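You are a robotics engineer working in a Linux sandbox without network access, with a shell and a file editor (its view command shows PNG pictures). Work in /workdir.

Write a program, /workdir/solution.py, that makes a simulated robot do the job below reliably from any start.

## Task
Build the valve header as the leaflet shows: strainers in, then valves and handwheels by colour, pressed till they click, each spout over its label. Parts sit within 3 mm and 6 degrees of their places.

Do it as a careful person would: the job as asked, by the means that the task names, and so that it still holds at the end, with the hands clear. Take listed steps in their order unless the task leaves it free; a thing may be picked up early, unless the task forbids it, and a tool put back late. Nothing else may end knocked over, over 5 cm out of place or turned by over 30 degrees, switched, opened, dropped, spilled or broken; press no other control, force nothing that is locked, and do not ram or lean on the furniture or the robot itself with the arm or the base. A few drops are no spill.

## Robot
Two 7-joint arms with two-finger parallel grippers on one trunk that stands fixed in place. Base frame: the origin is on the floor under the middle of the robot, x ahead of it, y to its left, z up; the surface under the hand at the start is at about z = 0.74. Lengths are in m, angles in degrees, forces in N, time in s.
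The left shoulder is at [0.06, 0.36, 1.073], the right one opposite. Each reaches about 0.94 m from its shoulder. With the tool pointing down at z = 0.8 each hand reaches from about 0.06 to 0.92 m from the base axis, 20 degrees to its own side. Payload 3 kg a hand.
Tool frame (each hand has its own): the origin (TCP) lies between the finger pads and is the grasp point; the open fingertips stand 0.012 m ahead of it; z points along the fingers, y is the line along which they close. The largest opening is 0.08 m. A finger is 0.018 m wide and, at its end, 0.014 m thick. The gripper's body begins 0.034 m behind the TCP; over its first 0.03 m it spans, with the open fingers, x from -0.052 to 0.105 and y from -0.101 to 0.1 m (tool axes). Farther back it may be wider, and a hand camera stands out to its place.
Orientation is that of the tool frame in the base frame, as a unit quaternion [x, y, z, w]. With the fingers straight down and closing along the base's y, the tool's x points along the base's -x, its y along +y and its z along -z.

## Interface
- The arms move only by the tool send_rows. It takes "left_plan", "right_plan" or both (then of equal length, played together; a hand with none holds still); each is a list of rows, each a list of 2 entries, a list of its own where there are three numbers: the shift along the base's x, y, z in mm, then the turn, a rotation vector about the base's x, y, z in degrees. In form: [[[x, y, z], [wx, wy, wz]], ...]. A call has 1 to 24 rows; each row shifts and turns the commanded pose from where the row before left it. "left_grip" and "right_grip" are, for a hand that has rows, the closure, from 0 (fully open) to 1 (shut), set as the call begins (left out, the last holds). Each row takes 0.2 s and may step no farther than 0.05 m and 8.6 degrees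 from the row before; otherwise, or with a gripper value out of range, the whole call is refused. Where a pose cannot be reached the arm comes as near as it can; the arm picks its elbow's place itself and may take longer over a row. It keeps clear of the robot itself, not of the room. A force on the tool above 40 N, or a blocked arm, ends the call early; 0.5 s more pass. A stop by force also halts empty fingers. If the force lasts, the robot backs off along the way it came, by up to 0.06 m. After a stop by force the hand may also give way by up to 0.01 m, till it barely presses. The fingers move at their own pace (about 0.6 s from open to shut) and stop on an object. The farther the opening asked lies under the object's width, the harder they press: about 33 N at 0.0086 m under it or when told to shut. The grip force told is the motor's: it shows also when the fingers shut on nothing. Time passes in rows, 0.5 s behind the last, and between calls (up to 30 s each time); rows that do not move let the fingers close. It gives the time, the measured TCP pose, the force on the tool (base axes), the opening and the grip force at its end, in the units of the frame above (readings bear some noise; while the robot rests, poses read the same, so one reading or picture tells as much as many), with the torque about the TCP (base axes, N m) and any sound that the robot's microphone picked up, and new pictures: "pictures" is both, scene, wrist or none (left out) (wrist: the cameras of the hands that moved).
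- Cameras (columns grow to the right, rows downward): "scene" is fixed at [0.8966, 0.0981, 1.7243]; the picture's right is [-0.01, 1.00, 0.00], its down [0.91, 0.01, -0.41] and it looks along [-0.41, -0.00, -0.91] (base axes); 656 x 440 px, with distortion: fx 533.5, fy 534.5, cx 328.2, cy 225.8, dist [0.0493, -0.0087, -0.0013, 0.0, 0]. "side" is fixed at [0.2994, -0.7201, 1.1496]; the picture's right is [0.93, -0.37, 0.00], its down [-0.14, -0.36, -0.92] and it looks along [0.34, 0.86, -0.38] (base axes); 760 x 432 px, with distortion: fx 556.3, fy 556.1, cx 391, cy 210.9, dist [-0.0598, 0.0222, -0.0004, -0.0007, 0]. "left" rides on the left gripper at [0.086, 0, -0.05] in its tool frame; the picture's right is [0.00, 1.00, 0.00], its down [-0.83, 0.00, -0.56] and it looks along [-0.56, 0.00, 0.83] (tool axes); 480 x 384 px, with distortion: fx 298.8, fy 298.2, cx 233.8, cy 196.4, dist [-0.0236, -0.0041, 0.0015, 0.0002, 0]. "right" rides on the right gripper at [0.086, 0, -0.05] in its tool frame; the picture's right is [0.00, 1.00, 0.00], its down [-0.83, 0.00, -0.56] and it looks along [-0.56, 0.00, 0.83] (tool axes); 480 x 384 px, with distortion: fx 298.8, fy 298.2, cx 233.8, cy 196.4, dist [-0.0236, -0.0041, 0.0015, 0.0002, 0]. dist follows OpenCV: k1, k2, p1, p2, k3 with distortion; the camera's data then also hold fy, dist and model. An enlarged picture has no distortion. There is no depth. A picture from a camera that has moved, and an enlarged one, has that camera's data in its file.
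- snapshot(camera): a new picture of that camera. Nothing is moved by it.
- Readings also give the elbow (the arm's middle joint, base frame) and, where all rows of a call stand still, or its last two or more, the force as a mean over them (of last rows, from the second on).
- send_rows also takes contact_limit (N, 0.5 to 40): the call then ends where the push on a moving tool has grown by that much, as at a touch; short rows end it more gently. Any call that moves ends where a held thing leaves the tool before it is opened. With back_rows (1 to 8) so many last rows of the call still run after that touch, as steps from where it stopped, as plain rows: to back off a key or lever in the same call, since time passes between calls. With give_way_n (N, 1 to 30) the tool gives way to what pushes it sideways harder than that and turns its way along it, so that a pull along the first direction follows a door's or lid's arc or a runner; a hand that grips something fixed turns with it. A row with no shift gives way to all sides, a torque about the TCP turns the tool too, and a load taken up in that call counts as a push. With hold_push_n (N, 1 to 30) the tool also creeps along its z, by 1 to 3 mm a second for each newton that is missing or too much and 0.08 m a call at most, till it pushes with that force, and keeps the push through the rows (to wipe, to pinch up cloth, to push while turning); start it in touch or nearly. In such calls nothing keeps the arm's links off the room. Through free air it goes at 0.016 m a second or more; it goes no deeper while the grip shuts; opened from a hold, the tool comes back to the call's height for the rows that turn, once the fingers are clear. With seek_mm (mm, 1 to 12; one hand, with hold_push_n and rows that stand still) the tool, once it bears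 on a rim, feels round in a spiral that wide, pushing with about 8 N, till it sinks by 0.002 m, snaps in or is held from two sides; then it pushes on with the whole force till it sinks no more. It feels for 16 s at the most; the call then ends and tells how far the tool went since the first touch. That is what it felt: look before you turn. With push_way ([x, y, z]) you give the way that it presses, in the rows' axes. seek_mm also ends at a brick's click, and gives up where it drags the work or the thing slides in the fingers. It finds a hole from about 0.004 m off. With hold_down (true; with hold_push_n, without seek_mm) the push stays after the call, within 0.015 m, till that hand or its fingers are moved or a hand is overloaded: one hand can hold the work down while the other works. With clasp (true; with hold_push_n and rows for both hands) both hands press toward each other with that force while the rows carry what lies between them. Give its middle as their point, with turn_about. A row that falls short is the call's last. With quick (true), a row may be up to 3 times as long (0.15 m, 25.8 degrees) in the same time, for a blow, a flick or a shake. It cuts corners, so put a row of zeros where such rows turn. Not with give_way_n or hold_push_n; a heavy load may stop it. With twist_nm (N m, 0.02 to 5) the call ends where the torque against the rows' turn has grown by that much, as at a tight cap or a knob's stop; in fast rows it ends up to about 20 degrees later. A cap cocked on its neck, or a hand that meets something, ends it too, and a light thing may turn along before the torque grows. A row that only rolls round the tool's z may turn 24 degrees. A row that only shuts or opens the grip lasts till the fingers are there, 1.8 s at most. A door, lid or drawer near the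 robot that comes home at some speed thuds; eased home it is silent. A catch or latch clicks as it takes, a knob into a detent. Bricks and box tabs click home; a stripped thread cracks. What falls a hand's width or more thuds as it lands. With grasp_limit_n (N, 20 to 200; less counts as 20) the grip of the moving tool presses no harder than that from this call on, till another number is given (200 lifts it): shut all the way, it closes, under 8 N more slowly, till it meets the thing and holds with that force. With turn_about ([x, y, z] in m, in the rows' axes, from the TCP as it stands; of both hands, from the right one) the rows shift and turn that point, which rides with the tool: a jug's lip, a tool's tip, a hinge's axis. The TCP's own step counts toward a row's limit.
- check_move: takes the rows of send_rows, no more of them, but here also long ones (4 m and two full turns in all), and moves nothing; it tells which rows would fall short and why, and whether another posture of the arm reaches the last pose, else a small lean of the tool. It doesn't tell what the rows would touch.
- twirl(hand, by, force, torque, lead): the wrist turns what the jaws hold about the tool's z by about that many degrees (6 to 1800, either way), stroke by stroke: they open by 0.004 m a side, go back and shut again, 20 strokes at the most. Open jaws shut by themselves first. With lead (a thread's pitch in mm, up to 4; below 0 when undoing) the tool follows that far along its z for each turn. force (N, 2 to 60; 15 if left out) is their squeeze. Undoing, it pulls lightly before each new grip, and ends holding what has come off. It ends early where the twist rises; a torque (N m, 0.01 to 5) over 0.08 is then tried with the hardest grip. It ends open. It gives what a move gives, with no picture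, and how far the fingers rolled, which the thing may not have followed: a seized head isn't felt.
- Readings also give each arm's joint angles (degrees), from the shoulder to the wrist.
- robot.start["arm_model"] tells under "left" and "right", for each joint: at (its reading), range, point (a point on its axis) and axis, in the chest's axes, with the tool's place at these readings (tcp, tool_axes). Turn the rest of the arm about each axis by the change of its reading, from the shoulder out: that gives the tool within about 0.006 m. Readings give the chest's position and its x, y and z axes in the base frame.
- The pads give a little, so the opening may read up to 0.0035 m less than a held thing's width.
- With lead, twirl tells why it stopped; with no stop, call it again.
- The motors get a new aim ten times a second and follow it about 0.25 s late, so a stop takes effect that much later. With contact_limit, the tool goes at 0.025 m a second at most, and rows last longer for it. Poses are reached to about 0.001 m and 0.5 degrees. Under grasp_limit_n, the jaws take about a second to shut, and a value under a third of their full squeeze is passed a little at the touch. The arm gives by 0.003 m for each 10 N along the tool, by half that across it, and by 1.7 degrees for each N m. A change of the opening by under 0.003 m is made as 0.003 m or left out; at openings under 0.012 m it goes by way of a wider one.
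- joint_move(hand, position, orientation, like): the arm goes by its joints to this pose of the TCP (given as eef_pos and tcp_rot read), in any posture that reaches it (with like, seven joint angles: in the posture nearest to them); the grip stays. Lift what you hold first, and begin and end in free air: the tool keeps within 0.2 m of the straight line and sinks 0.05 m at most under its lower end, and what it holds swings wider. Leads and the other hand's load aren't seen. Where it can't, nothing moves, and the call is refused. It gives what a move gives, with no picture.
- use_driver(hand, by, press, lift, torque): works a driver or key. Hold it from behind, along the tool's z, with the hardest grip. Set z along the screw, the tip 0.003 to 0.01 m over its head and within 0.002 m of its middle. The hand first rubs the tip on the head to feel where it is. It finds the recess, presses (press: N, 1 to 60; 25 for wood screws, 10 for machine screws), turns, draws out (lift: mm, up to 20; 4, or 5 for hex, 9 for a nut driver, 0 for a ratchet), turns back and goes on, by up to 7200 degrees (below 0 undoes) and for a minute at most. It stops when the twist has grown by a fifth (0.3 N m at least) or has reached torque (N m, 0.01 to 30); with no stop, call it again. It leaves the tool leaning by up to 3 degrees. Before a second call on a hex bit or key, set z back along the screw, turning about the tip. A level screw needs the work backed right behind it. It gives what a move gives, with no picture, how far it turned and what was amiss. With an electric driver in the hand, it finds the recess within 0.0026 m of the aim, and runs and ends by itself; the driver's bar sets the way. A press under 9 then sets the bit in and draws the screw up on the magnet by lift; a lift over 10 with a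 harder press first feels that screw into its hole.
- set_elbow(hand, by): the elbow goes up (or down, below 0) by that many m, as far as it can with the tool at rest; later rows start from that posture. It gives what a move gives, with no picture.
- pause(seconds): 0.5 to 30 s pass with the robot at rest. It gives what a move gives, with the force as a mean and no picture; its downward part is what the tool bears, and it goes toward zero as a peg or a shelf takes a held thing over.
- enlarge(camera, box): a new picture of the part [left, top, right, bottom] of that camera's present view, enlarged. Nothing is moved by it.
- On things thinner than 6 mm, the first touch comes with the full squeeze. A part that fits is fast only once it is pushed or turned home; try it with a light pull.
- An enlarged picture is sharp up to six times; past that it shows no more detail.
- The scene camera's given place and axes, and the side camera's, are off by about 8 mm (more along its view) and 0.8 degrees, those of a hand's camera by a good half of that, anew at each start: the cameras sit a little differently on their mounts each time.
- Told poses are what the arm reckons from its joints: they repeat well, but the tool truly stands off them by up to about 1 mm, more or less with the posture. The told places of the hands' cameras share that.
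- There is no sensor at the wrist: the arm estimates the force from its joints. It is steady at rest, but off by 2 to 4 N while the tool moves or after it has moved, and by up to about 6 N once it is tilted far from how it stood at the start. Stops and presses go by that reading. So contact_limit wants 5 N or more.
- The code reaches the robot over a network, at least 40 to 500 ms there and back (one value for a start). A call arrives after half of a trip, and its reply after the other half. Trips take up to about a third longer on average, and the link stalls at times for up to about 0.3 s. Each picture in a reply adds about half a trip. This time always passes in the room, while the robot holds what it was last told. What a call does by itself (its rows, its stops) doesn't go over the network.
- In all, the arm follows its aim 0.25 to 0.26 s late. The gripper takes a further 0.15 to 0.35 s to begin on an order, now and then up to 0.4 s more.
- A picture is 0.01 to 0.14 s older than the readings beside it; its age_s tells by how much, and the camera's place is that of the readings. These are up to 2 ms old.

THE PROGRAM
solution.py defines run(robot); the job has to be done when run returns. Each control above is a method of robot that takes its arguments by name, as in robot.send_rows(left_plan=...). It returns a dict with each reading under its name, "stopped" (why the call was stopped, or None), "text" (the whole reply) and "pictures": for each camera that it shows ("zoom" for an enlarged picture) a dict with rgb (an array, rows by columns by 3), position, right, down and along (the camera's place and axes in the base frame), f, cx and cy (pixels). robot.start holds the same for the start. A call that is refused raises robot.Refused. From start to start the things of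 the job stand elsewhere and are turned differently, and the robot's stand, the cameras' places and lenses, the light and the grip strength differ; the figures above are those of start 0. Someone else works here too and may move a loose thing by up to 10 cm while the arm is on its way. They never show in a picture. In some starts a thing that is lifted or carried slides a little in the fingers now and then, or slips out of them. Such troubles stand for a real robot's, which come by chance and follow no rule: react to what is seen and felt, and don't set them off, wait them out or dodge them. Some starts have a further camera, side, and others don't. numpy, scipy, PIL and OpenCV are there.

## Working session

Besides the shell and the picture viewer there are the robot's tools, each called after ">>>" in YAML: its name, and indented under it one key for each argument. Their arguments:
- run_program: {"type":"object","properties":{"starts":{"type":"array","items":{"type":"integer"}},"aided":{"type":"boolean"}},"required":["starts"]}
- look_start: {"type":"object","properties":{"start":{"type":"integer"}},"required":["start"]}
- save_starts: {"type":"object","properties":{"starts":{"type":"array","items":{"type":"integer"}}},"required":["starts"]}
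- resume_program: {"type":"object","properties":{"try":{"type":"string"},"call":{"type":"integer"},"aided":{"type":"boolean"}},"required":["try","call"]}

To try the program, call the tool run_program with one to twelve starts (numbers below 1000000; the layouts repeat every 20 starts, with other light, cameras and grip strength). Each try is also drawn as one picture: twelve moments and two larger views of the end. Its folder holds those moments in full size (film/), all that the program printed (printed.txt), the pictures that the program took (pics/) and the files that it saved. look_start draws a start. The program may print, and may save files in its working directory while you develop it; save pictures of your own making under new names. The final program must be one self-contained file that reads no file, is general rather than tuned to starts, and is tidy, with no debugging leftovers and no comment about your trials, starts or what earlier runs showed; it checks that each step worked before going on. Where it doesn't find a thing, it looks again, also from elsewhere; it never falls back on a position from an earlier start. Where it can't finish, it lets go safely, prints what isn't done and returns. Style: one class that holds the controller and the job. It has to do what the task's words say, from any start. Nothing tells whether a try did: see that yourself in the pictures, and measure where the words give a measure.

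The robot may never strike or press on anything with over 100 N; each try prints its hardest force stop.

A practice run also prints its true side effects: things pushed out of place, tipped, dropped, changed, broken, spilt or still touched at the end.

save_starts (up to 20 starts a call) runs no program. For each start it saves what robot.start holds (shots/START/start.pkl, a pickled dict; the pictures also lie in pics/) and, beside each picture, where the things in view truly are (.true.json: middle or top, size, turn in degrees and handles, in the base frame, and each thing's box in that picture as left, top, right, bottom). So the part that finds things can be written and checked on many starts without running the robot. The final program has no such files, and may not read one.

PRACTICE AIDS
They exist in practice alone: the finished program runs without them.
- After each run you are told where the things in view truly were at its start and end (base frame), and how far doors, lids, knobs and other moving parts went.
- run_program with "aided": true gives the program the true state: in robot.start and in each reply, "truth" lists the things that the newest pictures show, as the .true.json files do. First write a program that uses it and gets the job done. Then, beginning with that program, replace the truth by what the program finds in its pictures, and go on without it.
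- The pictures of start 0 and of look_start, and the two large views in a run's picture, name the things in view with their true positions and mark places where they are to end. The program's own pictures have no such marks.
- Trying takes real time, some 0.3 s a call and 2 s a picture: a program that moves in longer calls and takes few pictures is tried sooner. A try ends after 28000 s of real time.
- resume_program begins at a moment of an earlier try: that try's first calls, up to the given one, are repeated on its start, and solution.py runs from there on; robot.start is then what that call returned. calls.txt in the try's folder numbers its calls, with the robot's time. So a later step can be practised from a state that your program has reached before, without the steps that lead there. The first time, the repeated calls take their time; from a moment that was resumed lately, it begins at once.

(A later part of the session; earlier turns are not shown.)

```bash
cd /workdir && sed -n 1,420p src/b_job.py
```

```text
def fit_header(view, pose, bare):
    """Fits the header near the pose; gives the fit and its score."""
    outline = header_outline(bare)
    pose = refine([view], outline, levelled(pose), (8, 8, 3, 0.15, 0.15, 3), (6, 5, 4, 3, 2, 2, 1.5, 1.5))
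    return pose, match(view, outline, pose[None], 0.6, 0.25)[0]


def fit_held(view, close, kind, pose):
    """Fits a part between the fingers, which may have slid or swung there; gives the fit and its score."""
    tool, outline = view.tool, OUTLINES[kind]
    x, z, swing = grid(np.arange(-9, 9.1, 1.5), np.arange(-9, 19, 1.5), np.arange(-28, 29, 4)).T
    poses = tool @ frame(np.c_[x, 0 * x, z], np.outer(swing, (0, 1, 0))) @ inverse(tool) @ pose
    scores = match(view, outline, poses, 1.5)
    axis = (inverse(tool) @ pose)[:3, 2]
    pivot = tool @ frame(turn=(0, np.degrees(np.arctan2(axis[0], axis[2])), 0))
    spread = (4, 0.7, 4, 0.7, 5, 5 if kind == "valve" else 0.01)
    fits = [refine([view], outline, start, spread, pivot=pivot) for start in [pose, *poses[np.argsort(-scores)[:3]]]]
    fits = [refine([close], outline, fit, spread, (3, 2, 2, 1.5, 1.5, 1.5), pivot) for fit in fits]
    scores = match(close, outline, np.array(fits), 0.6)
    best = (scores + (0.04, 0, 0, 0)).argmax()     # it has most likely stayed as it was
    return fits[best], scores[best]


def is_standing(part):
    return tilt_of(part.pose) < 6


def centre(part):
    return part.pose @ middle_of(part.kind)


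def surface(part):
    return placed(part.pose, skin(part.kind))


def alike(a, b, within):
    """Whether two records of a part agree in place and attitude."""
    agree = a.pose[:3, 2] @ b.pose[:3, 2]
    return apart(centre(a), centre(b)) < within and (abs(agree) if a.kind == "strainer" else agree) > 0.96


def overlap(a, b):
    return apart(centre(a), centre(b)) < 0.4 * (PARTS[a.kind].width + PARTS[b.kind].width)


# ---------------------------------------------------------------- the hand among the things

def pointing_down(position, yaw=0.0, pitch=0.0):
    """The tool with its fingers down and, at yaw 0, its camera on the robot's side; pitch lifts the camera."""
    return frame(position, (0, 0, yaw)) @ frame(turn=(0, 180 + pitch, 0))


def path(start, end, step):
    """Poses from one to the other that begin and end gently, no farther apart than step."""
    shift, turn = end[:3, 3] - start[:3, 3], turn_of(end @ inverse(start))
    count = int(np.ceil(1.5 * max(np.linalg.norm(shift) / step, np.linalg.norm(turn) / 8))) + 1
    share = np.linspace(0, 1, count + 1)[1:, None]
    share = share * share * (3 - 2 * share)
    poses = frame(turn=share * turn) @ start
    poses[:, :3, 3] = start[:3, 3] + share * shift
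    return list(poses)


def finger_corners(opening, side):
    pad = grid((-10, 10), (opening / 2, opening / 2 + 12), (-8, FINGERTIP))
    root = grid((-12, 12), (opening / 2 + 2, opening / 2 + 25), (-30,))
    return np.vstack([pad, root]) * (1, side, 1)


def lowest_finger(tool):
    return placed(tool, finger_corners(0, 1))[:, 2].min()


def clearance(tool, opening, points, shutting=False):
    """Least gap between the points and a hand that comes to this pose fingers first; below 0 if they meet.
    If it is shutting there, the room between the fingers counts as well."""
    half = opening / 2
    inner = -half if shutting else half
    x0, x1, y0, y1, front = np.array([
        (-10, 10, inner, half + 14, FINGERTIP), (-12, 12, inner, half + 24, -10),  # the fingers and their roots
        (-26, 26, -104, 104, -34), (-54, 0, -22, 22, -44),                         # the gripper's body
        (0, 112, -22, 22, -50), (-60, 60, -104, 104, -80)]).T[..., None]           # the camera and the wrist
    x, y, z = placed(inverse(tool), points).T
    beyond = np.array([np.maximum(x0 - x, x - x1), np.maximum(y0 - np.abs(y), np.abs(y) - y1), z - front])
    return (np.linalg.norm(np.maximum(beyond, 0), axis=0) + np.minimum(beyond.max(0), 0)).min(initial=np.inf)


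def header_points():
    """Points on top of the header's plate, pipe, clamps and ports."""
    angle, y = grid(np.radians(np.arange(0, 181, 30)), np.arange(-156, 157, 8)).T
    pipe = np.c_[16 * np.cos(angle), y, 29 + 16 * np.sin(angle)]
    angle, y, z = grid(np.radians(np.arange(0, 360, 30)), PORT_Y, (55, PORT_TOP)).T
    ports = np.c_[13 * np.cos(angle), y + 13 * np.sin(angle), z]
    plate = grid(np.arange(-77, 38, 9.5), np.arange(-170, 171, 10), (FLOORS[2] - 2,))
    return np.vstack([plate, pipe, ports, grid(np.arange(-22, 23, 11), (-86, -74, 74, 86), (45, 60))])


def facing(part, yaw):
    """The part's pose; a fallen strainer, whose ends are alike, has its top toward the camera of a hand at that yaw."""
    axis, camera = part.pose[:3, 2], pointing_down((0, 0, 0), yaw)[:3, 0]
    return upended(part.kind, part.pose) if part.kind == "strainer" and axis @ camera + axis[2] < 0 else part.pose


def grasp_pose(part, way):
    """The tool's pose for that way of taking the part, the fingertips no lower than what the part lies on."""
    point = (facing(part, way.yaw) @ frame((0, 0, way.hold)))[:3, 3]
    tool = pointing_down(point, way.yaw, way.pitch)
    lift = 0 if is_standing(part) else max(3, surface(part)[:, 2].min() - 1 - lowest_finger(tool))
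    return raised(tool, max(lift, way.lowest - lowest_finger(tool))) @ frame((way.aside, 0, 0))


def pinched(part, way, tool):
    """How the part lies in the tool's frame once the fingers have centred and squared it."""
    grasp = inverse(tool) @ facing(part, way.yaw)
    point, axis = (grasp @ frame((0, 0, way.hold)))[:3, 3], grasp[:3, 2]
    square = axis * ((0, 1, 0) if way.endwise else (1, 0, 1))
    return frame(point * (1, 0, 1), np.degrees(np.cross(axis, square / np.linalg.norm(square)))) @ frame(-point) @ grasp


# ---------------------------------------------------------------- the job

class HeaderJob:
    """Drives the two hands and keeps what is known of the things on the table.

    A step that goes wrong raises RuntimeError, and the part is tried again from where it then is.
    A part that can't be found or got at raises LookupError, and waits till the others of its kind are done.
    """

    def __init__(self, robot):
        self.robot = robot
        self.hands = [SimpleNamespace(name=name, correction=np.eye(4), held=None, parked=False, misses=0)
                      for name in SHOULDERS]
        self.read(robot.start)
        for hand in self.hands:
            hand.aim = hand.tool
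            hand.mount = inverse(hand.tool) @ told_pose(robot.start["pictures"][hand.name])
        self.table = TABLE
        self.header = None
        self.middle = None                         # where the header stood at first, amid the trays and the leaflet
        self.colours = None
        self.rims = np.zeros((0, 3))               # points on the trays' rims
        self.loose = []
        self.mounted = {}
        self.blocked = []                          # grasps and places to set down at that came to nothing
        self.trail = None                          # where a part was last known to be before it went missing
        self.searched = []                         # the places from which it has been looked for since

    # ------------------------------------------------------------ moving

    def read(self, reply):
        for hand in self.hands:
            if f"{hand.name}_eef_pos" in reply:
                hand.tool = frame(np.asarray(reply[f"{hand.name}_eef_pos"]) * 1000)
                hand.tool[:3, :3] = Rotation.from_quat(reply[f"{hand.name}_tcp_rot"]).as_matrix()
                hand.force = np.asarray(reply[f"{hand.name}_contact_force"], float)
                hand.width = reply[f"{hand.name}_grip_width"] * 1000
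        return reply

    def send(self, hand, poses, opening=None, **options):
        """Plays rows through the poses; gives the last reply. Rows count from the commanded pose, hand.aim."""
        if opening is not None:
            options[f"{hand.name}_grip"] = float(np.clip(1 - opening / 80, 0, 1))
        hand.parked = False
        for first in range(0, len(poses), 24):
            batch = poses[first:first + 24]
            rows = [[(b[:3, 3] - a[:3, 3]).tolist(), turn_of(b @ inverse(a)).tolist()]
                    for a, b in zip([hand.aim] + batch, batch)]
            reply = self.read(self.robot.send_rows(**{f"{hand.name}_plan": rows}, **options))
            hand.aim = hand.tool if reply["stopped"] else batch[-1]
            if hand.held and hand.width < hand.held.width - 6:
                self.trail, self.searched = hand.tool, []
                raise RuntimeError(f"the {self.let_go(hand).kind} slipped out of the {hand.name} hand")
            if reply["stopped"]:
                break
        return reply

    def glide(self, hand, *poses, step=30.0, **options):
        """Moves through free air by way of the poses. Where the tool ends corrects the reckoning of the commanded pose."""
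        rows = [row for a, b in zip((hand.aim,) + poses, poses) for row in path(a, b, step)]
        stopped = self.send(hand, rows + [poses[-1]], **options)["stopped"]
        error = inverse(poses[-1]) @ hand.tool
        if stopped or np.linalg.norm(error[:3, 3]) > 6:
            hand.aim = hand.tool
            hand.misses += 1
            raise RuntimeError(f"the {hand.name} hand did not get where it was sent: {stopped or 'out of reach'}")
        hand.aim = hand.aim @ frame(0.35 * error[:3, 3], 0.35 * turn_of(error))

    def feel(self, hand, pose, short=2.5, step=3.5):
        """Moves slowly to the pose, and may meet something within short mm of it. The force reading
        wanders, so a stop counts as a touch only if it comes twice at the same place."""
        for _ in range(5):
            before = hand.tool
            stopped = self.send(hand, path(hand.aim, pose, step) + [pose], contact_limit=6)["stopped"]
            if not stopped or np.linalg.norm(hand.tool[:3, 3] - before[:3, 3]) < 1.5:
                break
        if np.linalg.norm(hand.tool[:3, 3] - pose[:3, 3]) > max(short, 0 if stopped else 6):
            raise RuntimeError(f"something is in the {hand.name} hand's way")

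    def grip(self, hand, opening):
        self.send(hand, [hand.aim], opening=opening)

    def let_go(self, hand):
        part, hand.held = hand.held, None
        self.grip(hand, part.opening)
        return part

    def draw_back(self, hand, distance):
        self.glide(hand, hand.aim @ frame((0, 0, -distance)), step=15)

    def overhead(self, hand, pose):
        """The pose, raised where need be till the hand and its load pass over everything."""
        load = placed(hand.held.grasp, skin(hand.held.kind)) if hand.held else np.zeros((1, 3))
        hang = max(np.linalg.norm(load, axis=1).max(), FINGERTIP + 5)
        top = self.table + 200 if self.header is None else self.obstacles()[:, 2].max()
        return raised(pose, max(top + hang + 18 - pose[2, 3], 0))

    def travel(self, hand, pose, **options):
        """Goes to the pose over the things, the other hand having made room."""
        for other in self.hands:
            if other is not hand:
                self.park(other)
        self.cross(hand, pose, **options)

    def cross(self, hand, pose, **options):
        if close_to(hand.aim, pose, 15, 10):
            self.glide(hand, pose, **options)
            return
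        start, end = self.overhead(hand, hand.aim), self.overhead(hand, pose)
        first, last = self.swivel(hand, start), self.swivel(hand, end)
        ways = [start] + [self.swivelled(hand, start + share * (end - start), first + share * (last - first))
                          for share in np.linspace(0, 1, 2 + int(abs(last - first) // 100))[1:-1]] + [end]
        rows = [row for a, b in zip(ways, ways[1:]) for row in path(a, b, 45)]
        if self.middle is not None and min(clearance(row, 80, self.leaflet()) for row in rows) < 15:
            ways = [start] + [frame((min(self.middle[0] - 50 - way[0, 3], 0), 0, 0)) @ way for way in ways] + [end]
        ways = [hand.aim] + ways + [pose]
        self.glide(hand, *[b for a, b in zip(ways, ways[1:]) if not np.allclose(a, b)], **options)

    def park(self, hand):
        if not hand.parked:
            self.cross(hand, pointing_down((430, 1.55 * SHOULDERS[hand.name][1], self.table + 280)), step=45)
            hand.parked = True

    def reach(self, hand, pose):
        return np.linalg.norm(pose[:2, 3] - SHOULDERS[hand.name])

    def within_reach(self, hand, pose, most, least=1.0):
        """The pose, drawn in toward the shoulder where it lies too far off and pushed out where too near."""
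        reach = self.reach(hand, pose)
        return frame((*(pose[:2, 3] - SHOULDERS[hand.name]) * (np.clip(reach, least, most) / reach - 1), 0)) @ pose

    def bearing(self, hand, pose):
        """The way from the shoulder to the pose, and the sign of the turn that is outward for this arm."""
        x, y = pose[:2, 3] - SHOULDERS[hand.name]
        return np.degrees(np.arctan2(y, x)), -np.sign(SHOULDERS[hand.name][1])

    def swivel(self, hand, pose):
        bearing, outward = self.bearing(hand, pose)
        return wrapped(outward * (yaw_of(pose) - bearing) - np.mean(SWIVELS)) + np.mean(SWIVELS)

    def swivelled(self, hand, place, swivel, pitch=0.0):
        bearing, outward = self.bearing(hand, place)
        return pointing_down(place[:3, 3], bearing + outward * swivel, pitch)

    # ------------------------------------------------------------ looking

    def view_of(self, hand, picture, zoom=1.0):
        told = told_pose(picture)
        view = make_view(picture, told @ hand.correction, zoom)
        view.tool, view.opening = told @ inverse(hand.mount), hand.width
        return view

    def look(self, hand):
        return self.view_of(hand, self.robot.snapshot(camera=hand.name)["pictures"][hand.name])

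    def look_closer(self, hand, view, points):
        """An enlarged picture of the part of the view that shows the points."""
        pixels = np.clip(project(view, points), 0, view.size)
        low, high = pixels.min(0) - 12, pixels.max(0) + 12
        zoom = float(np.clip((view.size / (high - low)).min(), 1.5, 4))
        half = view.size / zoom / 2
        middle = np.clip((low + high) / 2, half, view.size - half)
        box = [int(value) for value in (*(middle - half), *(middle + half))]
        return self.view_of(hand, self.robot.enlarge(camera=hand.name, box=box)["pictures"]["zoom"], zoom)

    def past_hand(self, hand, view):
        """The view with the fingers and what they hold marked as hiding it."""
        view = SimpleNamespace(**{**vars(view), "free": view.free.copy()})
        for side in (-1, 1):
            cover(view, placed(view.tool, finger_corners(view.opening, side)))
        if hand.held:
            cover(view, placed(view.tool @ hand.held.grasp, skin(hand.held.kind)))
        return view

    def port(self, number, height=0.0):
        """Upright pose over a port, turned as the header is."""
        return frame((self.header @ frame((0, PORT_Y[number], height)))[:3, 3], (0, 0, yaw_of(self.header)))

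    def spot_header(self, view):
        """Brings the header's pose up to date, if the view shows it."""
        bare = [port for port in range(4) if ("valve", port) not in self.mounted]
        guesses = [] if self.header is None else [self.header]
        for guess in header_guesses(view, self.table, self.colours):
            if all(apart(guess, other) > 2 for other in guesses):
                guesses.append(guess)
        fits = [fit_header(view, guess, bare) for guess in guesses]
        poses = [pose for pose, score in fits if score > 0.5 and self.labels_agree(view, pose)]
        if poses:
            self.header = poses[match(view, header_outline(bare), np.array(poses), 0.6, 1.0).argmax()]
            self.table = self.header[2, 3]
        return bool(poses)

    def labels_agree(self, view, header):
        seen = label_colours(view, header)
        if self.colours is None:
            return "plain" not in seen and len(set(seen) - {None}) >= 2
        return sum((colour == known) - (colour not in (None, known)) for colour, known in zip(seen, self.colours)) > 0

    def find_header(self):
        """Looks for the header from high over the table."""
        for x, y in grid((500, 600, 400), (0, 200, -200)):
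            hand = self.hands[int(y <= 0)]
            self.travel(hand, pointing_down((x, y, self.table + 310)))
            if self.spot_header(self.past_hand(hand, self.look(hand))):
                return
        raise RuntimeError("the header is not to be seen")

    def calibrate(self, hand):
        """Finds how the hand's camera sits on its mount, from three pictures of the header,
        and reads the labels."""
        for attempt in range(4):
            middle = self.within_reach(hand, self.header @ frame((-40, 0, 175 + 10 * attempt)), 735)
            views, seen = [], []
            for x, y, z, yaw in ((-30, -60, 15, 20), (-30, 60, 15, -20), (25, 0, -15, 0)):
                self.travel(hand, pointing_down(middle[:3, 3] + (x, y, z), yaw_of(self.header) + yaw), opening=80)
                views.append(self.look(hand))
                seen.append(self.spot_header(self.past_hand(hand, views[-1])))
            if not all(seen):
                self.find_header()
                continue
            change, header = mount_error(views, self.header)
            views = [self.past_hand(hand, view) for view in views]
            if min(match(view, header_outline(range(4)), header[None], 0.6, 0.25)[0] for view in views) > 0.6:
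                hand.correction, self.header = hand.correction @ change, header
                readings = zip(*(label_colours(view, header) for view in views))
                colours = [max(HUES, key=reading.count) if set(reading) & set(HUES) else None for reading in readings]
                if set(colours) == set(HUES):
                    self.colours = colours
                if self.colours:
                    return
        raise RuntimeError("the header and its labels could not be measured")

    # ------------------------------------------------------------ the loose parts

    def fitted(self):
        """The surfaces of the parts that are on the header."""
        return [placed(self.header @ pose, skin(kind)) for (kind, _), pose in self.mounted.items()]

    def obstacles(self, but=None):
        loose = [surface(part) for part in self.loose if part is not but]
        return np.vstack([placed(self.header, header_points()), self.rims, *self.fitted(), *loose])

    def leaflet(self):
        """Points on the front of the room kept for the leaflet, which leans back behind the header."""
        y, z = grid(np.arange(-252, 253, 12), np.arange(0, 270, 12)).T
        return self.middle + np.c_[90 + 0.45 * z, y, z]

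    def open_table(self, places):
        """Which of the places are neither on the header's pipe nor in the leaflet's room."""
        x, y, _ = np.abs(placed(inverse(self.header), places)).T
        ahead, aside, _ = (places - self.middle).T
        return ~((x < 18) & (y < 155) | (ahead > 125) & (np.abs(aside) < 200))

    def perched(self, part):
        """Whether it is a valve or a wheel that stands loose over a port."""
        return (part.kind != "strainer" and is_standing(part) and part.pose[2, 3] > self.table + PARTS[part.kind].seat - 3
                and any(apart(part.pose, self.port(port)) < 5 for port in range(4)))

    def confirmed(self, hand, view, part, free):
        """The part, fitted anew in an enlarged picture unless it is plain to see; None if it isn't there."""
        if free or part.score < SURE + 0.1:
            close = self.past_hand(hand, self.look_closer(hand, view, surface(part)))
            starts = [part.pose] + [settled(close, part.kind, part.pose, self.table, True)] * free
            part = max((fit_part(close, part.kind, pose, free) for pose in starts), key=lambda fit: fit.score)
            if free and is_standing(part) and not self.perched(part):
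                part = fit_part(close, part.kind, levelled(part.pose), False)
        rests = -10 < surface(part)[:, 2].min() - self.table < 18 and self.open_table(centre(part)[None, :3, 3])[0]
        return part if (rests or self.perched(part)) and part.score > SURE - 0.05 * free else None

    def note(self, part):
        """Records the part in place of what was thought to be there. As brass may pass for yellow,
        that colour doesn't overrule an earlier reading."""
        for old in self.loose:
            if old.kind == part.kind and alike(old, part, 10) and part.colour in (None, "yellow"):
                part.colour = old.colour or part.colour
        self.loose = [old for old in self.loose if not overlap(old, part)] + [part]

    def forget(self, part):
        self.loose = [other for other in self.loose if other is not part]

    def note_parts(self, hand, view, kind, free, doubt=0.3, near=None):
        """Looks for parts of one kind, all over the view or near a place, and notes those that are confirmed."""
        def where(places):
            return self.open_table(places) & (near is None or np.linalg.norm(places[:, :2] - near[:2, 3], axis=1) < 130)

        for points in self.fitted():
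            cover(view, points)
        tried, found = [], []
        for part in candidates(view, kind, self.table, free, where):
            known = any(alike(part, other, 8) for other in tried) or any(overlap(part, other) for other in found)
            likely = part.score > doubt and (free or part.colour or kind != "wheel")
            if likely and not known and len(tried) - len(found) < 5:
                tried.append(part)
                part = self.confirmed(hand, view, part, free)
                if part and (part.colour or kind != "wheel"):
                    found.append(part)
                    self.note(part)
        for part in found:
            cover(view, surface(part))
```

```bash
cd /workdir && sed -n 420,660p src/b_job.py
```

```text
            cover(view, surface(part))
        return found

    def note_landed(self, hand, view, kind, port):
        """Sees whether a part has landed on its port: a strainer is then home, the others have to be taken again."""
        self.spot_header(view)
        shape, leans = PARTS[kind], np.arange(-5, 5.1, 2.5)
        x, y, z = grid(leans, leans, np.arange(shape.seat - shape.rim, 2, 1.5)).T
        poses = self.port(port, shape.rim) @ frame(turn=np.c_[x, y, 0 * z]) @ frame(np.outer(z, (0, 0, 1)))
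        close = self.past_hand(hand, self.look_closer(hand, view, np.vstack(placed(poses[[0, -1]], skin(kind)))))
        if kind == "strainer":
            pose, score = self.fit_mounted([view, close], kind, port)
            if score > SURE:
                self.mounted[kind, port] = inverse(self.header) @ pose
        else:
            part = fit_part(close, kind, poses[match(close, BODIES[kind], poses, 1.5).argmax()], True)
            if part.score > SURE and self.perched(part):
                self.note(part)

    def next_lookout(self, kind):
        """A place not yet searched from: where the part went missing or else beside the header, then all around that."""
        first = np.array({"strainer": (20, -305, 165), "valve": (-20, 305, 185), "wheel": (-20, -305, 185)}[kind])
        if self.trail is not None:
            x, y, _ = self.trail[:3, 3] - self.middle
            first = np.array([min(x - 40, 20), y, 185])
        places = [first, *grid((0, -130, -260), range(-540, 541, 120), (175,)), *grid((110,), (-400, 400), (175,))]
        places = [place for place in places if all(np.linalg.norm(place - other) > 30 for other in self.searched)]
        if not places:
            raise LookupError(f"the {kind} is nowhere to be seen")
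        self.searched.append(min(places, key=lambda place: np.linalg.norm(place - first)))
        return pointing_down(self.middle + self.searched[-1])

    def may_be(self, part, colour):
        """Whether the part may have that colour; one that is already on the header was misread."""
        return part.colour in [colour, None] + [self.colours[port] for kind, port in self.mounted if kind == part.kind]

    def known(self, kind, colour):
        return [part for part in self.loose if part.kind == kind and self.may_be(part, colour)]

    def search(self, kind, colour, port):
        """Looks from the next place for a loose part of that kind and colour, and notes all that it sees."""
        pose = self.next_lookout(kind)
        hand = min(self.hands, key=lambda hand: self.reach(hand, pose))
        self.travel(hand, self.within_reach(hand, pose, EASY_REACH, LEAST_REACH))
        view = self.past_hand(hand, self.look(hand))
        if self.trail is not None and apart(self.trail, self.port(port)) < 60 and apart(pose, self.port(port)) < 150:
            self.note_landed(hand, view, kind, port)
        for each in ("valve", "wheel", "strainer"):            # a piece of a larger part may pass for a smaller one
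            if any((each, number) not in self.mounted for number in range(4)):
                self.note_parts(hand, view, each, False, 0.35 if each == kind else SURE)
        if self.trail is not None or not self.known(kind, colour):
            self.note_parts(hand, view, kind, True)

    def look_again(self, hand, part, colour):
        """The part as it is now, which may not be where it was; None if it is nowhere near or of another colour."""
        view, free = self.past_hand(hand, self.look(hand)), not is_standing(part) or self.perched(part)
        seen = self.confirmed(hand, view, fit_part(view, part.kind, part.pose, free), free)
        if seen and alike(seen, part, 10):
            self.note(seen)
            return seen if self.may_be(seen, colour) else None
        self.forget(part)
        for free in (False, True):
            found = [other for other in self.note_parts(hand, view, part.kind, free, near=part.pose)
                     if self.may_be(other, colour)]
            if found:
                return min(found, key=lambda other: (other.colour != colour, apart(other.pose, part.pose)))
        self.trail = part.pose
        return None

    # ------------------------------------------------------------ taking up and putting down

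    def ways_to_take(self, hand, part):
        """Grasps of the part, each with a cost for all that speaks against it but lack of room.
        A standing part is taken so that it can be mounted, a fallen one so that it is soonest stood up."""
        shape, standing = PARTS[part.kind], is_standing(part)
        for yaw in np.arange(-180, 180, 2.0):
            level = pointing_down(part.pose[:3, 3], yaw)
            swivel, askew = self.swivel(hand, level), wrapped(yaw - yaw_of(part.pose))
            ahead, across, down = facing(part, yaw)[:3, 2] @ level[:3, :3]
            slant, swing = np.degrees(np.arcsin(min(abs(across), 1))), np.degrees(np.arctan2(ahead, -down))
            endwise = slant > 78
            if not SWIVELS[0] < swivel < SWIVELS[1] or slant > 20 and not endwise:
                continue
            holds = [shape.grip] if standing else [shape.height / 2] if endwise else shape.holds
            spout = abs(part.pose[:3, 0] @ level[:3, 1]) * (part.kind == "valve" and not standing and not endwise)
            for pitch, hold in grid((0, -14, 14, -28, 28), holds):
                wrist = self.reach(hand, level @ frame((-200 * np.sin(np.radians(pitch)), 0, 0)))
                sticks_out = spout * (abs(hold - SPOUT_Z) < 15)    # the closing fingers roll such a spout upright
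                if pitch < -14 and abs(swivel - TIPPING) > 25 and wrist < 650 or sticks_out > 0.85:
                    continue
                cost = 0.01 * abs(yaw) + 0.02 * abs(pitch) + 0.002 * wrist + 0.3 * max(wrist - FULL_REACH, 0)
                if standing:
                    cost += 5 * (pitch != 0) + (part.kind == "valve") * (0.1 * abs(wrapped(askew, 180)) + 3 * (abs(askew) > 90))
                elif endwise:
                    cost += 9 + 0.2 * (90 - slant)
                else:
                    tumbles = np.ceil(max(abs(swing + pitch - 9) - 57, 0) / 90)
                    cost += 5 * tumbles + 0.15 * slant + 3 * (hold < 15) + 2 * sticks_out
                width = shape.height if endwise else shape.width
                yield SimpleNamespace(cost=cost, yaw=yaw, pitch=pitch, hold=hold, endwise=endwise, width=width,
                                      opening=min(width + 14, 80) if endwise else shape.opening + 22 * sticks_out)

    def variants(self, part, way):
        """The grasp and its changes for a tight place: less open, off to one side, the fingertips over the rims."""
        over_rim = self.table + TRAY_RIM + 1
        within_grasp = way.pitch == 0 and centre(part)[2, 3] > over_rim - 3
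        narrower = min(0.55 * (way.opening - way.width), 8.5)
        for narrow, aside, high in grid((0, 1), (0, -5, 5) if way.endwise else (0,), range(1 + within_grasp)):
            changes = dict(cost=way.cost + 3 * narrow + 0.3 * abs(aside) + 14 * high,
                           opening=way.opening - narrow * narrower, aside=aside, lowest=high * over_rim)
            yield SimpleNamespace(**{**vars(way), **changes})

    def best_way(self, hand, part):
        """The grasp that costs least, with the room that it leaves the hand.
        The leaflet's room is generous, so reaching into it counts for less."""
        own, others, leaflet = (points[np.linalg.norm(points[:, :2] - part.pose[:2, 3], axis=1) < 260]
                                for points in (surface(part), self.obstacles(but=part), self.leaflet()))
        best = SimpleNamespace(cost=np.inf)
        for plain in sorted(self.ways_to_take(hand, part), key=lambda way: way.cost):
            if plain.cost >= best.cost:
                break
            for way in self.variants(part, plain):
                if way.cost < best.cost:
                    tool = grasp_pose(part, way)
                    slack = clearance(tool, way.opening, leaflet)
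                    way.room = min(clearance(tool, way.opening, own), clearance(tool, way.opening, others, True),
                                   max(slack, slack / 3))
                    way.cost += np.interp(way.room, (-30, -4, 1, 6), (120, 25, 1.5, 0))
                    way.cost += 10 * sum(close_to(tool, tried, 6, 12) for tried in self.blocked)
                    best = min(best, way, key=lambda way: way.cost)
        return best

    def clear_of_things(self, pose, opening):
        """The pose, raised where need be till a hand with that opening touches nothing that is known."""
        points = np.vstack([self.obstacles(), self.leaflet()])
        return raised(pose, next((h for h in range(0, 100, 5) if clearance(raised(pose, h), opening, points) > 1), 100))

    def approach(self, hand, part, colour, room):
        """Comes down over a part in two stages, looking again at each. Gives the part as it then is
        and the way to take it, or None if it isn't there or isn't the one wanted."""
        low = False
        for _ in range(5):
            way = self.best_way(hand, part)
            if way.room < room:
                raise LookupError(f"there is no room to take the {part.kind}")
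            over = surface(part)[:, 2].max() + FINGERTIP + 7
            level = self.within_reach(hand, pointing_down((*grasp_pose(part, way)[:2, 3], 0), way.yaw), FULL_REACH)
            high = self.clear_of_things(raised(level, max(self.table + 115, over + 12)), way.opening)
            self.travel(hand, high, opening=way.opening)
            if low:
                self.feel(hand, self.clear_of_things(raised(level, over), way.opening), short=30)
            before, part = part, self.look_again(hand, part, colour)
            if part is None or not alike(part, before, 12):
                return None
            if low and alike(part, before, 4):
                return part, way
            low = True
        raise RuntimeError(f"the {part.kind} could not be pinned down")

    def pick(self, hand, part, colour, room):
        """Takes the part up, unless it turns out not to be there."""
        found = self.approach(hand, part, colour, room)
        if found is None:
            return
        part, way = found
        tool = grasp_pose(part, way)
        self.blocked.append(tool)
        self.feel(hand, raised(tool, hand.aim[2, 3] - tool[2, 3] + 0.2 * abs(way.pitch)))
        self.feel(hand, tool, short=2.5 if is_standing(part) else 8, step=2.5)
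        self.grip(hand, 0)
        if abs(hand.width - way.width) > 3:
            self.grip(hand, way.opening)
            raise RuntimeError(f"the fingers did not close on the {part.kind}")
        self.blocked.pop()
        self.forget(part)
        part.grasp, part.width, part.opening, part.tries = pinched(part, way, hand.tool), hand.width, way.opening, 0
        hand.held = part
        self.glide(hand, self.overhead(hand, hand.aim), step=12)

    def check_hold(self, hand):
        """Measures how the part lies in the fingers. Gives whether that worked, and the view past it."""
        part, view = hand.held, self.look(hand)
        close = self.look_closer(hand, view, placed(view.tool @ part.grasp, skin(part.kind)))
        pose, score = fit_held(view, close, part.kind, view.tool @ part.grasp)
        if score > 0.4:
            if part.kind == "wheel" and tilt_of(pose) < 20:
                pose = rib_turned(close, pose)
            part.grasp = inverse(view.tool) @ pose
            if part.kind != "strainer" and self.well_held(hand):
                part.colour = part_colour(close, part.kind, pose) or part.colour
        return score > 0.4, self.past_hand(hand, view)

    def free_spot(self):
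        """A place on the table before the header, which both hands reach, away from all that is known."""
        points = np.vstack([self.obstacles()] + [tried[:3, 3] for tried in self.blocked])
        spots = [frame((self.middle[0] - back, self.middle[1] / 2 + y, self.table))
                 for back, y in grid((215, 260), (0, 60, -60, 120, -120, 180, -180))]
        return max(spots, key=lambda spot: min(np.linalg.norm(points[:, :2] - spot[:2, 3], axis=1).min(), 125))

    def way_down(self, hand, spot):
        """The tool's pose that sets the held part down at the spot: on its foot if the hand can pitch that far,
        else in the way of resting nearest to that, with its top where the next grasp wants it."""
        part = hand.held
        points, wanted = placed(part.grasp, skin(part.kind)), self.swivelled(hand, spot, TIPPING)[:3, 0]

        def cost(attitude):
            tool = self.swivelled(hand, spot, *attitude)
            pose = tool @ part.grasp
            rest, toward = 90 * round(tilt_of(pose) / 90), pose[:3, 2] @ wanted
            lean = abs(tilt_of(pose) - rest + 3 * (rest == 90))
            toward = abs(toward) if part.kind == "strainer" else toward
            astray = np.degrees(np.arccos(np.clip(toward, -1, 1))) if rest == 90 else abs(yaw_of(pose))
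            drop = placed(tool, points)[:, 2].min() - lowest_finger(tool)
            return rest / 9 + 0.3 * lean + 50 * (lean > 13) + 0.03 * astray + 0.02 * abs(attitude[1]) + max(drop - 2, 0)

        attitudes = [*grid(range(-85, 180, 6), range(-8, 15, 2)), *grid((TIPPING,), range(-36, 55, 2))]
        tool = self.swivelled(hand, spot, *min(attitudes, key=cost))
        return raised(tool, self.table - min(placed(tool, points)[:, 2].min(), lowest_finger(tool)))

    def put_down(self, hand):
        """Sets the held part down on the free table, to be taken again another way or by the other hand."""
        spot = self.free_spot()
        self.blocked.append(spot)
        self.travel(hand, self.overhead(hand, self.way_down(hand, spot)))
        self.check_hold(hand)
        tool = self.way_down(hand, spot)
        self.travel(hand, raised(tool, 80))
        self.feel(hand, raised(tool, 6))
        self.blocked.pop()
        self.send(hand, path(hand.aim, raised(tool, -8), 2), contact_limit=5)
        pose = hand.tool @ hand.held.grasp
        part = self.let_go(hand)
        part.pose = frame((*pose[:2, 3], self.table), (0, 0, yaw_of(pose))) if tilt_of(pose) < 20 else pose
        self.note(part)
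        self.draw_back(hand, 60)

    # ------------------------------------------------------------ mounting

    def tool_for(self, hand, place):
        """The tool's pose that brings the held part upright to the place, turned with it where that counts."""
        part = hand.held
```

```bash
cd /workdir && sed -n 660,880p src/b_job.py; cat src/z_dev.py; cat drop.sh ev.sh
```

```text
        part = hand.held
        yaw = yaw_of(pointing_down((0, 0, 0)) @ part.grasp)
        turn = {"strainer": 0, "valve": yaw, "wheel": wrapped(yaw, 45)}[part.kind]
        return place @ frame(turn=(0, 0, yaw - turn)) @ inverse(part.grasp)

    def well_held(self, hand):
        """Whether the part can be mounted as it lies in the fingers."""
        tool = self.tool_for(hand, frame())
        return tilt_of(tool) > 165 and abs(yaw_of(tool)) < 30 and tool[2, 3] > PARTS[hand.held.kind].grip - 6

    def fit_mounted(self, views, kind, port):
        """Fits a part that is taken to be on its seat, where it may lean a little; gives the fit and its score."""
        pose = self.header @ self.mounted.get((kind, port), frame((0, PORT_Y[port], PARTS[kind].seat)))
        outline, leans = SEATED[kind], np.arange(-4.5, 4.6, 1.5)
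        poses = pose @ frame(turn=grid(leans, leans, (0,)))
        starts = [pose, *poses[np.argsort(-match(views[-1], outline, poses, 1.0))[:3]]]
        fits = np.array([refine(views, outline, start, (1, 1, 2, 2, 2, 4 if kind == "valve" else 0.01)) for start in starts])
        scores = match(views[-1], outline, fits, 0.6)
        return fits[scores.argmax()], scores.max()

    def seat_pose(self, view, kind, port):
        """Where the part is to end; a wheel follows its valve's stem."""
        if kind != "wheel":
            return self.port(port, PARTS[kind].seat)
        return self.fit_mounted([view], "valve", port)[0] @ frame((0, 0, PARTS[kind].seat - PARTS["valve"].seat))

    def line_up(self, hand, port):
        """Brings the held part just over its place; gives the tool's pose with the part home."""
        kind, colour = hand.held.kind, self.colours[port]
        over = PARTS[kind].rim - PARTS[kind].seat + 5
        self.travel(hand, raised(self.tool_for(hand, self.port(port, PARTS[kind].seat)), over + 30))
        for _ in range(6):
            seen, view = self.check_hold(hand)
            if not seen or not self.well_held(hand):
                raise RuntimeError(f"the {kind} has shifted too far in the fingers")
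            if kind != "strainer" and hand.held.colour != colour:
                raise RuntimeError(f"the {kind} in the hand is not {colour}")
            if not self.spot_header(view):
                self.find_header()
                raise RuntimeError("the header was not where it had been")
            home = self.tool_for(hand, self.seat_pose(view, kind, port))
            error = inverse(view.tool) @ raised(home, over)
            if np.linalg.norm(error[:3, 3]) < 2.5 and np.linalg.norm(turn_of(error)) < 3:
                return home
            if apart(view.tool, home) > 8:
                self.travel(hand, raised(home, over + 30))
            else:
                self.feel(hand, raised(home, over))
        raise RuntimeError(f"the {kind} could not be lined up")

    def feed(self, hand, home, stop, most):
        """Pushes the part down its line in short steps, till it stands stop mm over home or takes
        the force most. Each step makes good what the arm yields sideways under load; where the
        part is held up, the line gives way to the sideways force. Gives whether it clicked."""
        rest, line = hand.force, home[:2, 3].copy()
        inward = (SHOULDERS[hand.name] - line) / self.reach(hand, home)
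        offset, turn, clicked, stalls = np.zeros(2), np.zeros(3), False, 0
        for _ in range(80):
            force, height = hand.force - rest, hand.tool[2, 3] - home[2, 3]
            stalls += force[2] > most
            if height < stop + 0.5 or stalls > 5 or clicked and force[2] > 24:
                break
            step = 0 if force[2] > most else min(3.0 if force[2] < min(12, most - 3) else 1.5, height - stop)
            aim = frame(turn=turn) @ home
            aim[:3, 3] = (*(line + offset + inward * 0.08 * max(force[2] - 2, 0)), hand.aim[2, 3] - step)
            reply = self.send(hand, path(hand.aim, aim, 4.5))
            clicked = clicked or any(sound in str(reply.get("heard")) for sound in ("snap", "click"))
            if reply["stopped"]:
                break
            force, sunk = hand.force - rest, height - (hand.tool[2, 3] - home[2, 3])
            sideways = np.linalg.norm(force[:2])
            if sunk < 1 and force[2] > 3 and sideways > max(2.5, 0.2 * force[2]):
                line += force[:2] / sideways * min(0.1 * sideways, 0.5)
            offset = np.clip(offset + 0.4 * (line - hand.tool[:2, 3]), -4, 4)
            turn = np.clip(turn + 0.3 * turn_of(home @ inverse(hand.tool)), -1.5, 1.5)
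        self.send(hand, path(hand.aim, hand.tool, 2.5))
        return clicked

    def mount(self, hand, port):
        """A strainer is lowered till the fingers nearly meet the port, a valve is pushed till it clicks,
        and a wheel, which would twist in the fingers, is set on its stem to be pressed home from above."""
        kind, shape = hand.held.kind, PARTS[hand.held.kind]
        home = self.line_up(hand, port)
        stop = max(self.port(port, PORT_TOP)[2, 3] + 1.5 - lowest_finger(home), 0.5) if kind == "strainer" else -6
        clicked = self.feed(hand, home, stop, shape.push)
        if not clicked and hand.tool[2, 3] - home[2, 3] > max(stop, 1) + 2.5:
            self.glide(hand, raised(hand.aim, home[2, 3] + shape.rim - shape.seat + 8 - hand.aim[2, 3]), step=5)
            raise RuntimeError(f"the {kind} did not go home")
        self.mounted[kind, port] = frame((0, PORT_Y[port], shape.seat))
        self.let_go(hand)
        self.draw_back(hand, 45)
        self.check_seat(hand, kind, port, clicked)

    def check_seat(self, hand, kind, port, clicked):
        """Sees that the part is home, and presses it with the shut fingers while that is in doubt."""
        shape = PARTS[kind]
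        for pressed in range(3):
            view = self.past_hand(hand, self.look(hand))
            self.spot_header(view)
            close = self.look_closer(hand, view, placed(self.port(port, shape.seat), skin(kind)))
            pose, score = self.fit_mounted([view, close], kind, port)
            error = inverse(self.port(port, shape.seat)) @ pose
            home = score > 0.4 and np.linalg.norm(error[:3, 3]) < 2.5 and (kind == "strainer" or tilt_of(error) < 3.5)
            if home and (clicked or pressed == 2 or kind == "strainer"):
                self.mounted[kind, port] = inverse(self.header) @ pose
                return
            top = self.port(port, shape.seat + shape.height + FINGERTIP) @ pointing_down((0, 0, 0))
            self.glide(hand, raised(top, 10), opening=0)
            clicked = self.feed(hand, top, -3, shape.press) or clicked
            self.glide(hand, raised(top, 12 + 8 * pressed), opening=shape.opening)
        if not clicked:
            del self.mounted[kind, port]
            self.trail = self.port(port)
            raise RuntimeError(f"the {kind} is not on its seat")

    def serves(self, hand, port):
        nearest = min(self.reach(each, self.port(port)) for each in self.hands)
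        return self.reach(hand, self.port(port)) <= max(EASY_REACH, nearest)

    def carrier(self, part, port):
        """The hand that is to take the part: for a standing one, a hand that also reaches its port, if there is one.
        A hand that has twice not got where it was sent gives way to the other."""
        def cost(hand):
            if not is_standing(part):
                return hand.misses // 2, self.best_way(hand, part).cost
            to_part, to_port = self.reach(hand, part.pose), self.reach(hand, self.port(port))
            return hand.misses // 2, max(to_part, FULL_REACH), not self.serves(hand, port), max(to_part, to_port)
        return min(self.hands, key=cost)

    def hindrance(self, part, port):
        """The standing neighbour that leaves no room to take the part, if there is one."""
        near = [other for other in self.loose
                if other is not part and is_standing(other) and apart(centre(other), centre(part)) < 60]
        if near and self.best_way(self.carrier(part, port), part).room < 0:
            return min(near, key=lambda other: apart(centre(other), centre(part)))
        return None

    def advance(self, kind, port, room):
        """Takes the next step toward having a part of that kind on the port."""
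        colour = None if kind == "strainer" else self.colours[port]
        hand = next((hand for hand in self.hands if hand.held), None)
        if hand:
            wanted = hand.held.kind == kind and hand.held.colour in (colour, None)
            hand.held.tries += 1
            if wanted and hand.held.tries <= 2 and self.well_held(hand) and self.serves(hand, port):
                self.mount(hand, port)
            else:
                self.put_down(hand)
        elif self.known(kind, colour) and (self.trail is None or self.searched):
            part = min(self.known(kind, colour), key=lambda part: (
                part.colour != colour, not is_standing(part), apart(part.pose, self.port(port))))
            other = self.hindrance(part, port) if room < 0 else None
            self.pick(self.carrier(other or part, port), other or part, other.colour if other else colour, room)
        else:
            self.search(kind, colour, port)

    def install(self, kind, port, room):
        """Fetches one part and mounts it; room is the least gap to other things with which it may be taken."""
        self.trail, self.searched = None, []
        for hand in self.hands:
            hand.misses = 0
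        for _ in range(70):
            if (kind, port) in self.mounted:
                return
            try:
                self.advance(kind, port, room)
            except RuntimeError as trouble:
                print(f"{kind} {port + 1}: {trouble}")
            except LookupError as trouble:
                print(f"{kind} {port + 1} has to wait: {trouble}")
                return

    def first_view(self, hand):
        return self.past_hand(hand, self.view_of(hand, self.robot.start["pictures"][hand.name]))

    def survey(self):
        """Finds the header, the true places of the hands' cameras and the trays on either side."""
        if not any(self.spot_header(self.first_view(hand)) for hand in self.hands):
            self.find_header()
        for hand in self.hands:
            self.calibrate(hand)
        self.middle = self.header[:3, 3].copy()
        self.rims = np.vstack([rim_points(self.first_view(hand), frame(self.middle + (-20, y, 0)))
                               for hand, y in zip(self.hands, (305, -305))])

    def build(self):
        self.survey()
        for kind in PARTS:
            for room, port in grid((0, -20), range(4)).tolist():
                self.install(kind, port, room)
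            if any((kind, port) not in self.mounted for port in range(4)):
                return

    def finish(self, hand):
        """Sets down what the hand may still hold, and takes it clear of the work."""
        for _ in range(3):
            try:
                if hand.held:
                    self.put_down(hand)
                self.park(hand)
                return
            except (RuntimeError, self.robot.Refused) as trouble:
                print(f"While leaving: {trouble}")

    def run(self):
        try:
            self.build()
        except (RuntimeError, self.robot.Refused) as trouble:
            print(f"Stopped: {trouble}")
        for hand in self.hands:
            self.finish(hand)
        missing = [f"{kind} {port + 1}" for kind in PARTS for port in range(4) if (kind, port) not in self.mounted]
        print("Not done: " + ", ".join(missing) if missing else "The header is built.")


def run(robot):
    HeaderJob(robot).run()


# ======== dev layer
import time as _time, traceback as _tb, pickle as _pk
np.set_printoptions(suppress=True, linewidth=200, precision=2)
_LOG = []
def _f(v, d=1): return ' '.join(f'{x:.{d}f}' for x in np.ravel(v))
def _p(T): return _f(T[:3, 3]) + ' r ' + _f(turn_of(T))
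def _pt(T): return _f(T[:3, 3]) + ' r ' + _f(turn_of(T @ inverse(pointing_down((0, 0, 0)))))
_log = open('log.txt', 'w')
_N = [0]; _T = [0.0]; _P = [-1]
def L(*a): print(f'[{_N[0]} p{_P[0]}]', *a, file=_log, flush=True)
class _Robot:
    def __init__(s, r): s.r = r; s.start = r.start; s.Refused = r.Refused; s.truth = r.start.get('truth')
    def __getattr__(s, name):
        fn = getattr(s.r, name)
        def call(**kw):
            rep = fn(**kw); _N[0] += 1; _T[0] = rep.get('time', _T[0]) or _T[0]
            _P[0] += len(rep.get('pictures') or {})
            if rep.get('truth'): s.truth = rep['truth']
            if name == 'send_rows':
                h = 'left' if 'left_plan' in kw else 'right'
                T = frame(np.asarray(rep[h + '_eef_pos']) * 1000); T[:3, :3] = Rotation.from_quat(rep[h + '_tcp_rot']).as_matrix()
                L('     ', h[0], len(kw[h + '_plan']), _f(T[:3, 3]), f'yaw {yaw_of(T):.1f} pitch {np.degrees(np.arcsin(T[2, 0])):.1f}', 'F', _f(rep[h + '_contact_force']), 'w', _f(rep[h + '_grip_width'] * 1000), rep.get('heard', ''), (rep['stopped'] or '')[:60])
            return rep
        return call
def _wrap(name, after=None, owner=None):
    owner = owner or HeaderJob
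    fn = globals()[name] if owner == 'g' else getattr(owner, name)
    def w(*a, **k):
        if after is None: L(name, *[getattr(x, 'name', None) or (f'{x.kind} {x.colour} {x.score:.2f} {_p(x.pose)}' if hasattr(x, 'kind') else '' if hasattr(x, 'free') else x) for x in a[1:]])
        r = fn(*a, **k)
        if after: after(r, *a)
        return r
    if owner == 'g': globals()[name] = w
    else: setattr(owner, name, w)
def _true(job, kind, pose):
    best = None
    for t in job.robot.truth or []:
        if {'strainer': 'mesh strainer', 'valve': 'push-fit valve', 'wheel': ' handwheel', 'header': 'copper header'}[kind] in t['name']:
            c = np.array(t['centre']) * 1000; c[2] = t['foot_top_z'][0] * 1000
            c += frame(turn=(0, 0, t['yaw'] + 90))[:3, 0] * {'valve': 7.8, 'header': 20}.get(kind, 0)
            e = pose[:3, 3] - c
            if t['tilt'] > 3: e = placed(pose, np.array([[-7.8 * (kind == 'valve'), 0, PARTS[kind].height / 2]]))[0] - np.array(t['centre']) * 1000
            if best is None or np.linalg.norm(e) < np.linalg.norm(best[0]): best = (e, t)
    return f"ERR {_f(best[0])} yaw {best[1]['yaw'] + 90:.0f} tilt {best[1]['tilt']} {best[1]['name'][:6]}" if best else ''
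def _r(p): return f'{p.kind} {p.colour} {p.score:.2f} {_f(centre(p)[:3, 3])} tilt {tilt_of(p.pose):.0f} head {np.degrees(np.arctan2(p.pose[1, 2], p.pose[0, 2])) if tilt_of(p.pose) > 6 else yaw_of(p.pose):.0f}' if p else 'None'
for _n in ('pick', 'mount', 'put_down', 'search', 'note_landed', 'calibrate', 'find_header'): _wrap(_n)
_wrap('spot_header', lambda r, j, v: L('  header', r, _p(j.header) if r else '', _true(j, 'header', j.header) if r else ''))
_wrap('mount_error', lambda r, *a: L('  MOUNT', _f(r[0][:3, 3], 2), _f(turn_of(r[0]), 2), 'header', _p(r[1])), 'g')
_wrap('confirmed', lambda r, j, h, v, p, free: L('  confirm', int(free), _r(p), '->', _r(r) if r is not p else 'same', _true(j, r.kind, r.pose) if r else ''))
_wrap('fit_part', lambda p, v, *a: v.zoom > 1 and p.score < 0.6 and L('    zoomfit', _r(p)), 'g')
_wrap('look_again', lambda p, j, *a: L('  AGAIN', _r(p)))
_wrap('best_way', lambda w, j, h, p: L('  WAY', h.name, f'cost {w.cost:.1f} room {w.room:.1f} yaw {w.yaw} pitch {w.pitch} hold {w.hold} end {w.endwise} open {w.opening:.0f} aside {w.aside} high {w.lowest > 0}'))
_wrap('way_down', lambda t, j, h, s: L('  DOWN', _f(t[:3, 3]), f'yaw {yaw_of(t):.0f} pitch {np.degrees(np.arcsin(t[2, 0])):.0f} part tilt {tilt_of(t @ h.held.grasp):.0f}'))
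_wrap('fit_held', lambda r, v, c, kind, pose: L('  HELD', kind, f'{r[1]:.2f}', 'was', _p(pointing_down((0, 0, 0)) @ inverse(v.tool) @ pose), 'now', _p(pointing_down((0, 0, 0)) @ inverse(v.tool) @ r[0])), 'g')
_wrap('fit_mounted', lambda r, j, views, kind, port: L('  MOUNTED' if len(views) > 1 else '  stem', kind, port, f'{r[1]:.2f}', _p(inverse(j.port(port)) @ r[0]), _true(j, kind, r[0])))
_wrap('line_up', lambda r, j, h, port: L('  HOME', _pt(r)))
_install = HeaderJob.install
def _inst(j, kind, port, room):
    if (kind, port) not in j.mounted: L('install', kind, port, room)
    _install(j, kind, port, room)
HeaderJob.install = _inst
_print = print
def print(*a, **k):
    if 'file' not in k: L('PRINT', *a)
    _print(*a, **k)
def run(robot):
    t0 = _time.process_time()
    try:
        j = HeaderJob(_Robot(robot)); _pk.dump({h.name: h.mount for h in j.hands}, open('mounts.pkl', 'wb')); j.run()
    except Exception: L(_tb.format_exc()); raise
    print(f'calls {_N[0]} time {_T[0]:.0f} cpu {_time.process_time() - t0:.0f}')
#!/bin/bash
# usage: drop.sh "{'valve':0.8}" "(30,330)" seed
cd /workdir; { echo "CHANCE=$1; RANGE=$2; SEED=${3:-0}; SKIP=${5:-()}; PORT=${4:-0}"; cat tmp/x4_base.py; } > tmp/x4.py; ./exp.sh tmp/x4.py
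#!/bin/bash
# events of a run, without row lines
grep -v '^\[[0-9]* p[0-9-]*\]       [lr] ' /workdir/runs/$1/log.txt | grep -v "  header\|zoomfit\|  stem\|HOME" | cut -c1-${2:-170}
```

```bash
cd /workdir && sed -n 334,396p src/a_vision.py
```

```text
    if shown.sum() < 4:
        return dict.fromkeys(HUES, 0.0)
    return {name: mask.mean() for name, mask in colour_masks(view.image[row[shown], column[shown]][None]).items()}


# ---------------------------------------------------------------- matching outlines to edges

def drawn(view, outline, poses):
    """The outline at each pose: its samples, their pixels and their directions in the picture."""
    in_camera = inverse(view.pose) @ poses
    out = outline(inverse(in_camera)[:, :3, 3])
    in_camera = in_camera.astype(np.float32)
    points = placed(in_camera, out[..., :3])
    pixels = to_pixels(view, points)
    along = to_pixels(view, points + 0.2 * turned(in_camera, out[..., 3:6])) - pixels
    return out, pixels, along / (np.linalg.norm(along, axis=-1, keepdims=True) + 1e-9)


def match(view, outline, poses, blur=1.0, least_shown=0.6, slides=((0, 0),)):
    """How well the picture's edges run along the outline at each pose: about 0 by chance, 1 at best.
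    With slides (pixels), each pose gets one score for each of them."""
    if blur not in view.fields:
        tensor = cv2.GaussianBlur(view.tensor, (0, 0), 0.6)
        field = tensor[..., :2] / (tensor[..., 2:] + (2.2 * view.noise) ** 2)
        view.fields[blur] = cv2.GaussianBlur(field, (0, 0), blur)
    scores = []
    for batch in np.array_split(poses, len(poses) * len(slides) // 1500 + 1):
        out, pixels, along = drawn(view, outline, batch)
        cosine, sine = along[..., 1] ** 2 - along[..., 0] ** 2, -2 * along.prod(-1)
        row, column, shown = pixel_index(view, pixels + np.asarray(slides)[:, None, None])
        field, used = view.fields[blur][row, column], out[..., 6] * shown
        agree = ((field[..., 0] * cosine + field[..., 1] * sine) * used).sum(-1)
        scores.append(agree / np.maximum(used.sum(-1), least_shown * out[..., 6].sum(-1) + 1))
    return np.concatenate(scores, 1).T.ravel()


def nearest_edges(view, outline, pose, span):
    """For the outline's seen points, the edge within span pixels across it: points, edges, normals."""
    out, pixels, along = (a[0] for a in drawn(view, outline, pose[None]))
    keep = (out[:, 6] > 0) & pixel_index(view, pixels)[2]
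    out, pixels, along = out[keep], pixels[keep], along[keep]
    if not len(out):
        return np.zeros((0, 3)), np.zeros((0, 2)), np.zeros((0, 2))
    normals = along[:, ::-1] * (-1, 1)
    steps = np.arange(-span - 3, span + 3.01, 0.5)
    across = 0
    for slide in (-1.2, 0, 1.2):
        at = (pixels + slide * along)[:, None] + steps[:, None] * normals[:, None]
        across = across + cv2.remap(view.image, at.astype(np.float32), None, cv2.INTER_CUBIC,
                                    borderMode=cv2.BORDER_REPLICATE) / 3
    step = np.linalg.norm(across[:, 6:-2] - across[:, 2:-6], axis=2) / 2
    line = (across[:, 8:] + across[:, :-8] - 2 * across[:, 4:-4]).mean(2) / 2
    strength, steps = np.where(out[:, 7:] > 0, line, step), steps[5:-5]
    before, middle, after = strength[:, :-2], strength[:, 1:-1], strength[:, 2:]
    peaks = (middle >= before) & (middle > after) & (middle > 2 * view.noise)
    merit = peaks * np.sqrt(np.abs(middle)) * np.exp(-(steps / span) ** 2)
    best = np.arange(len(out)), merit.argmax(1)
    found = peaks[best]
    offset = steps[best[1]] + 0.25 * (before - after)[best] / np.minimum((before - 2 * middle + after)[best], -1e-6)
    return out[found, :3], (pixels + offset[:, None] * normals)[found], normals[found]


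def pull(view, outline, pose, span, nudges):
```

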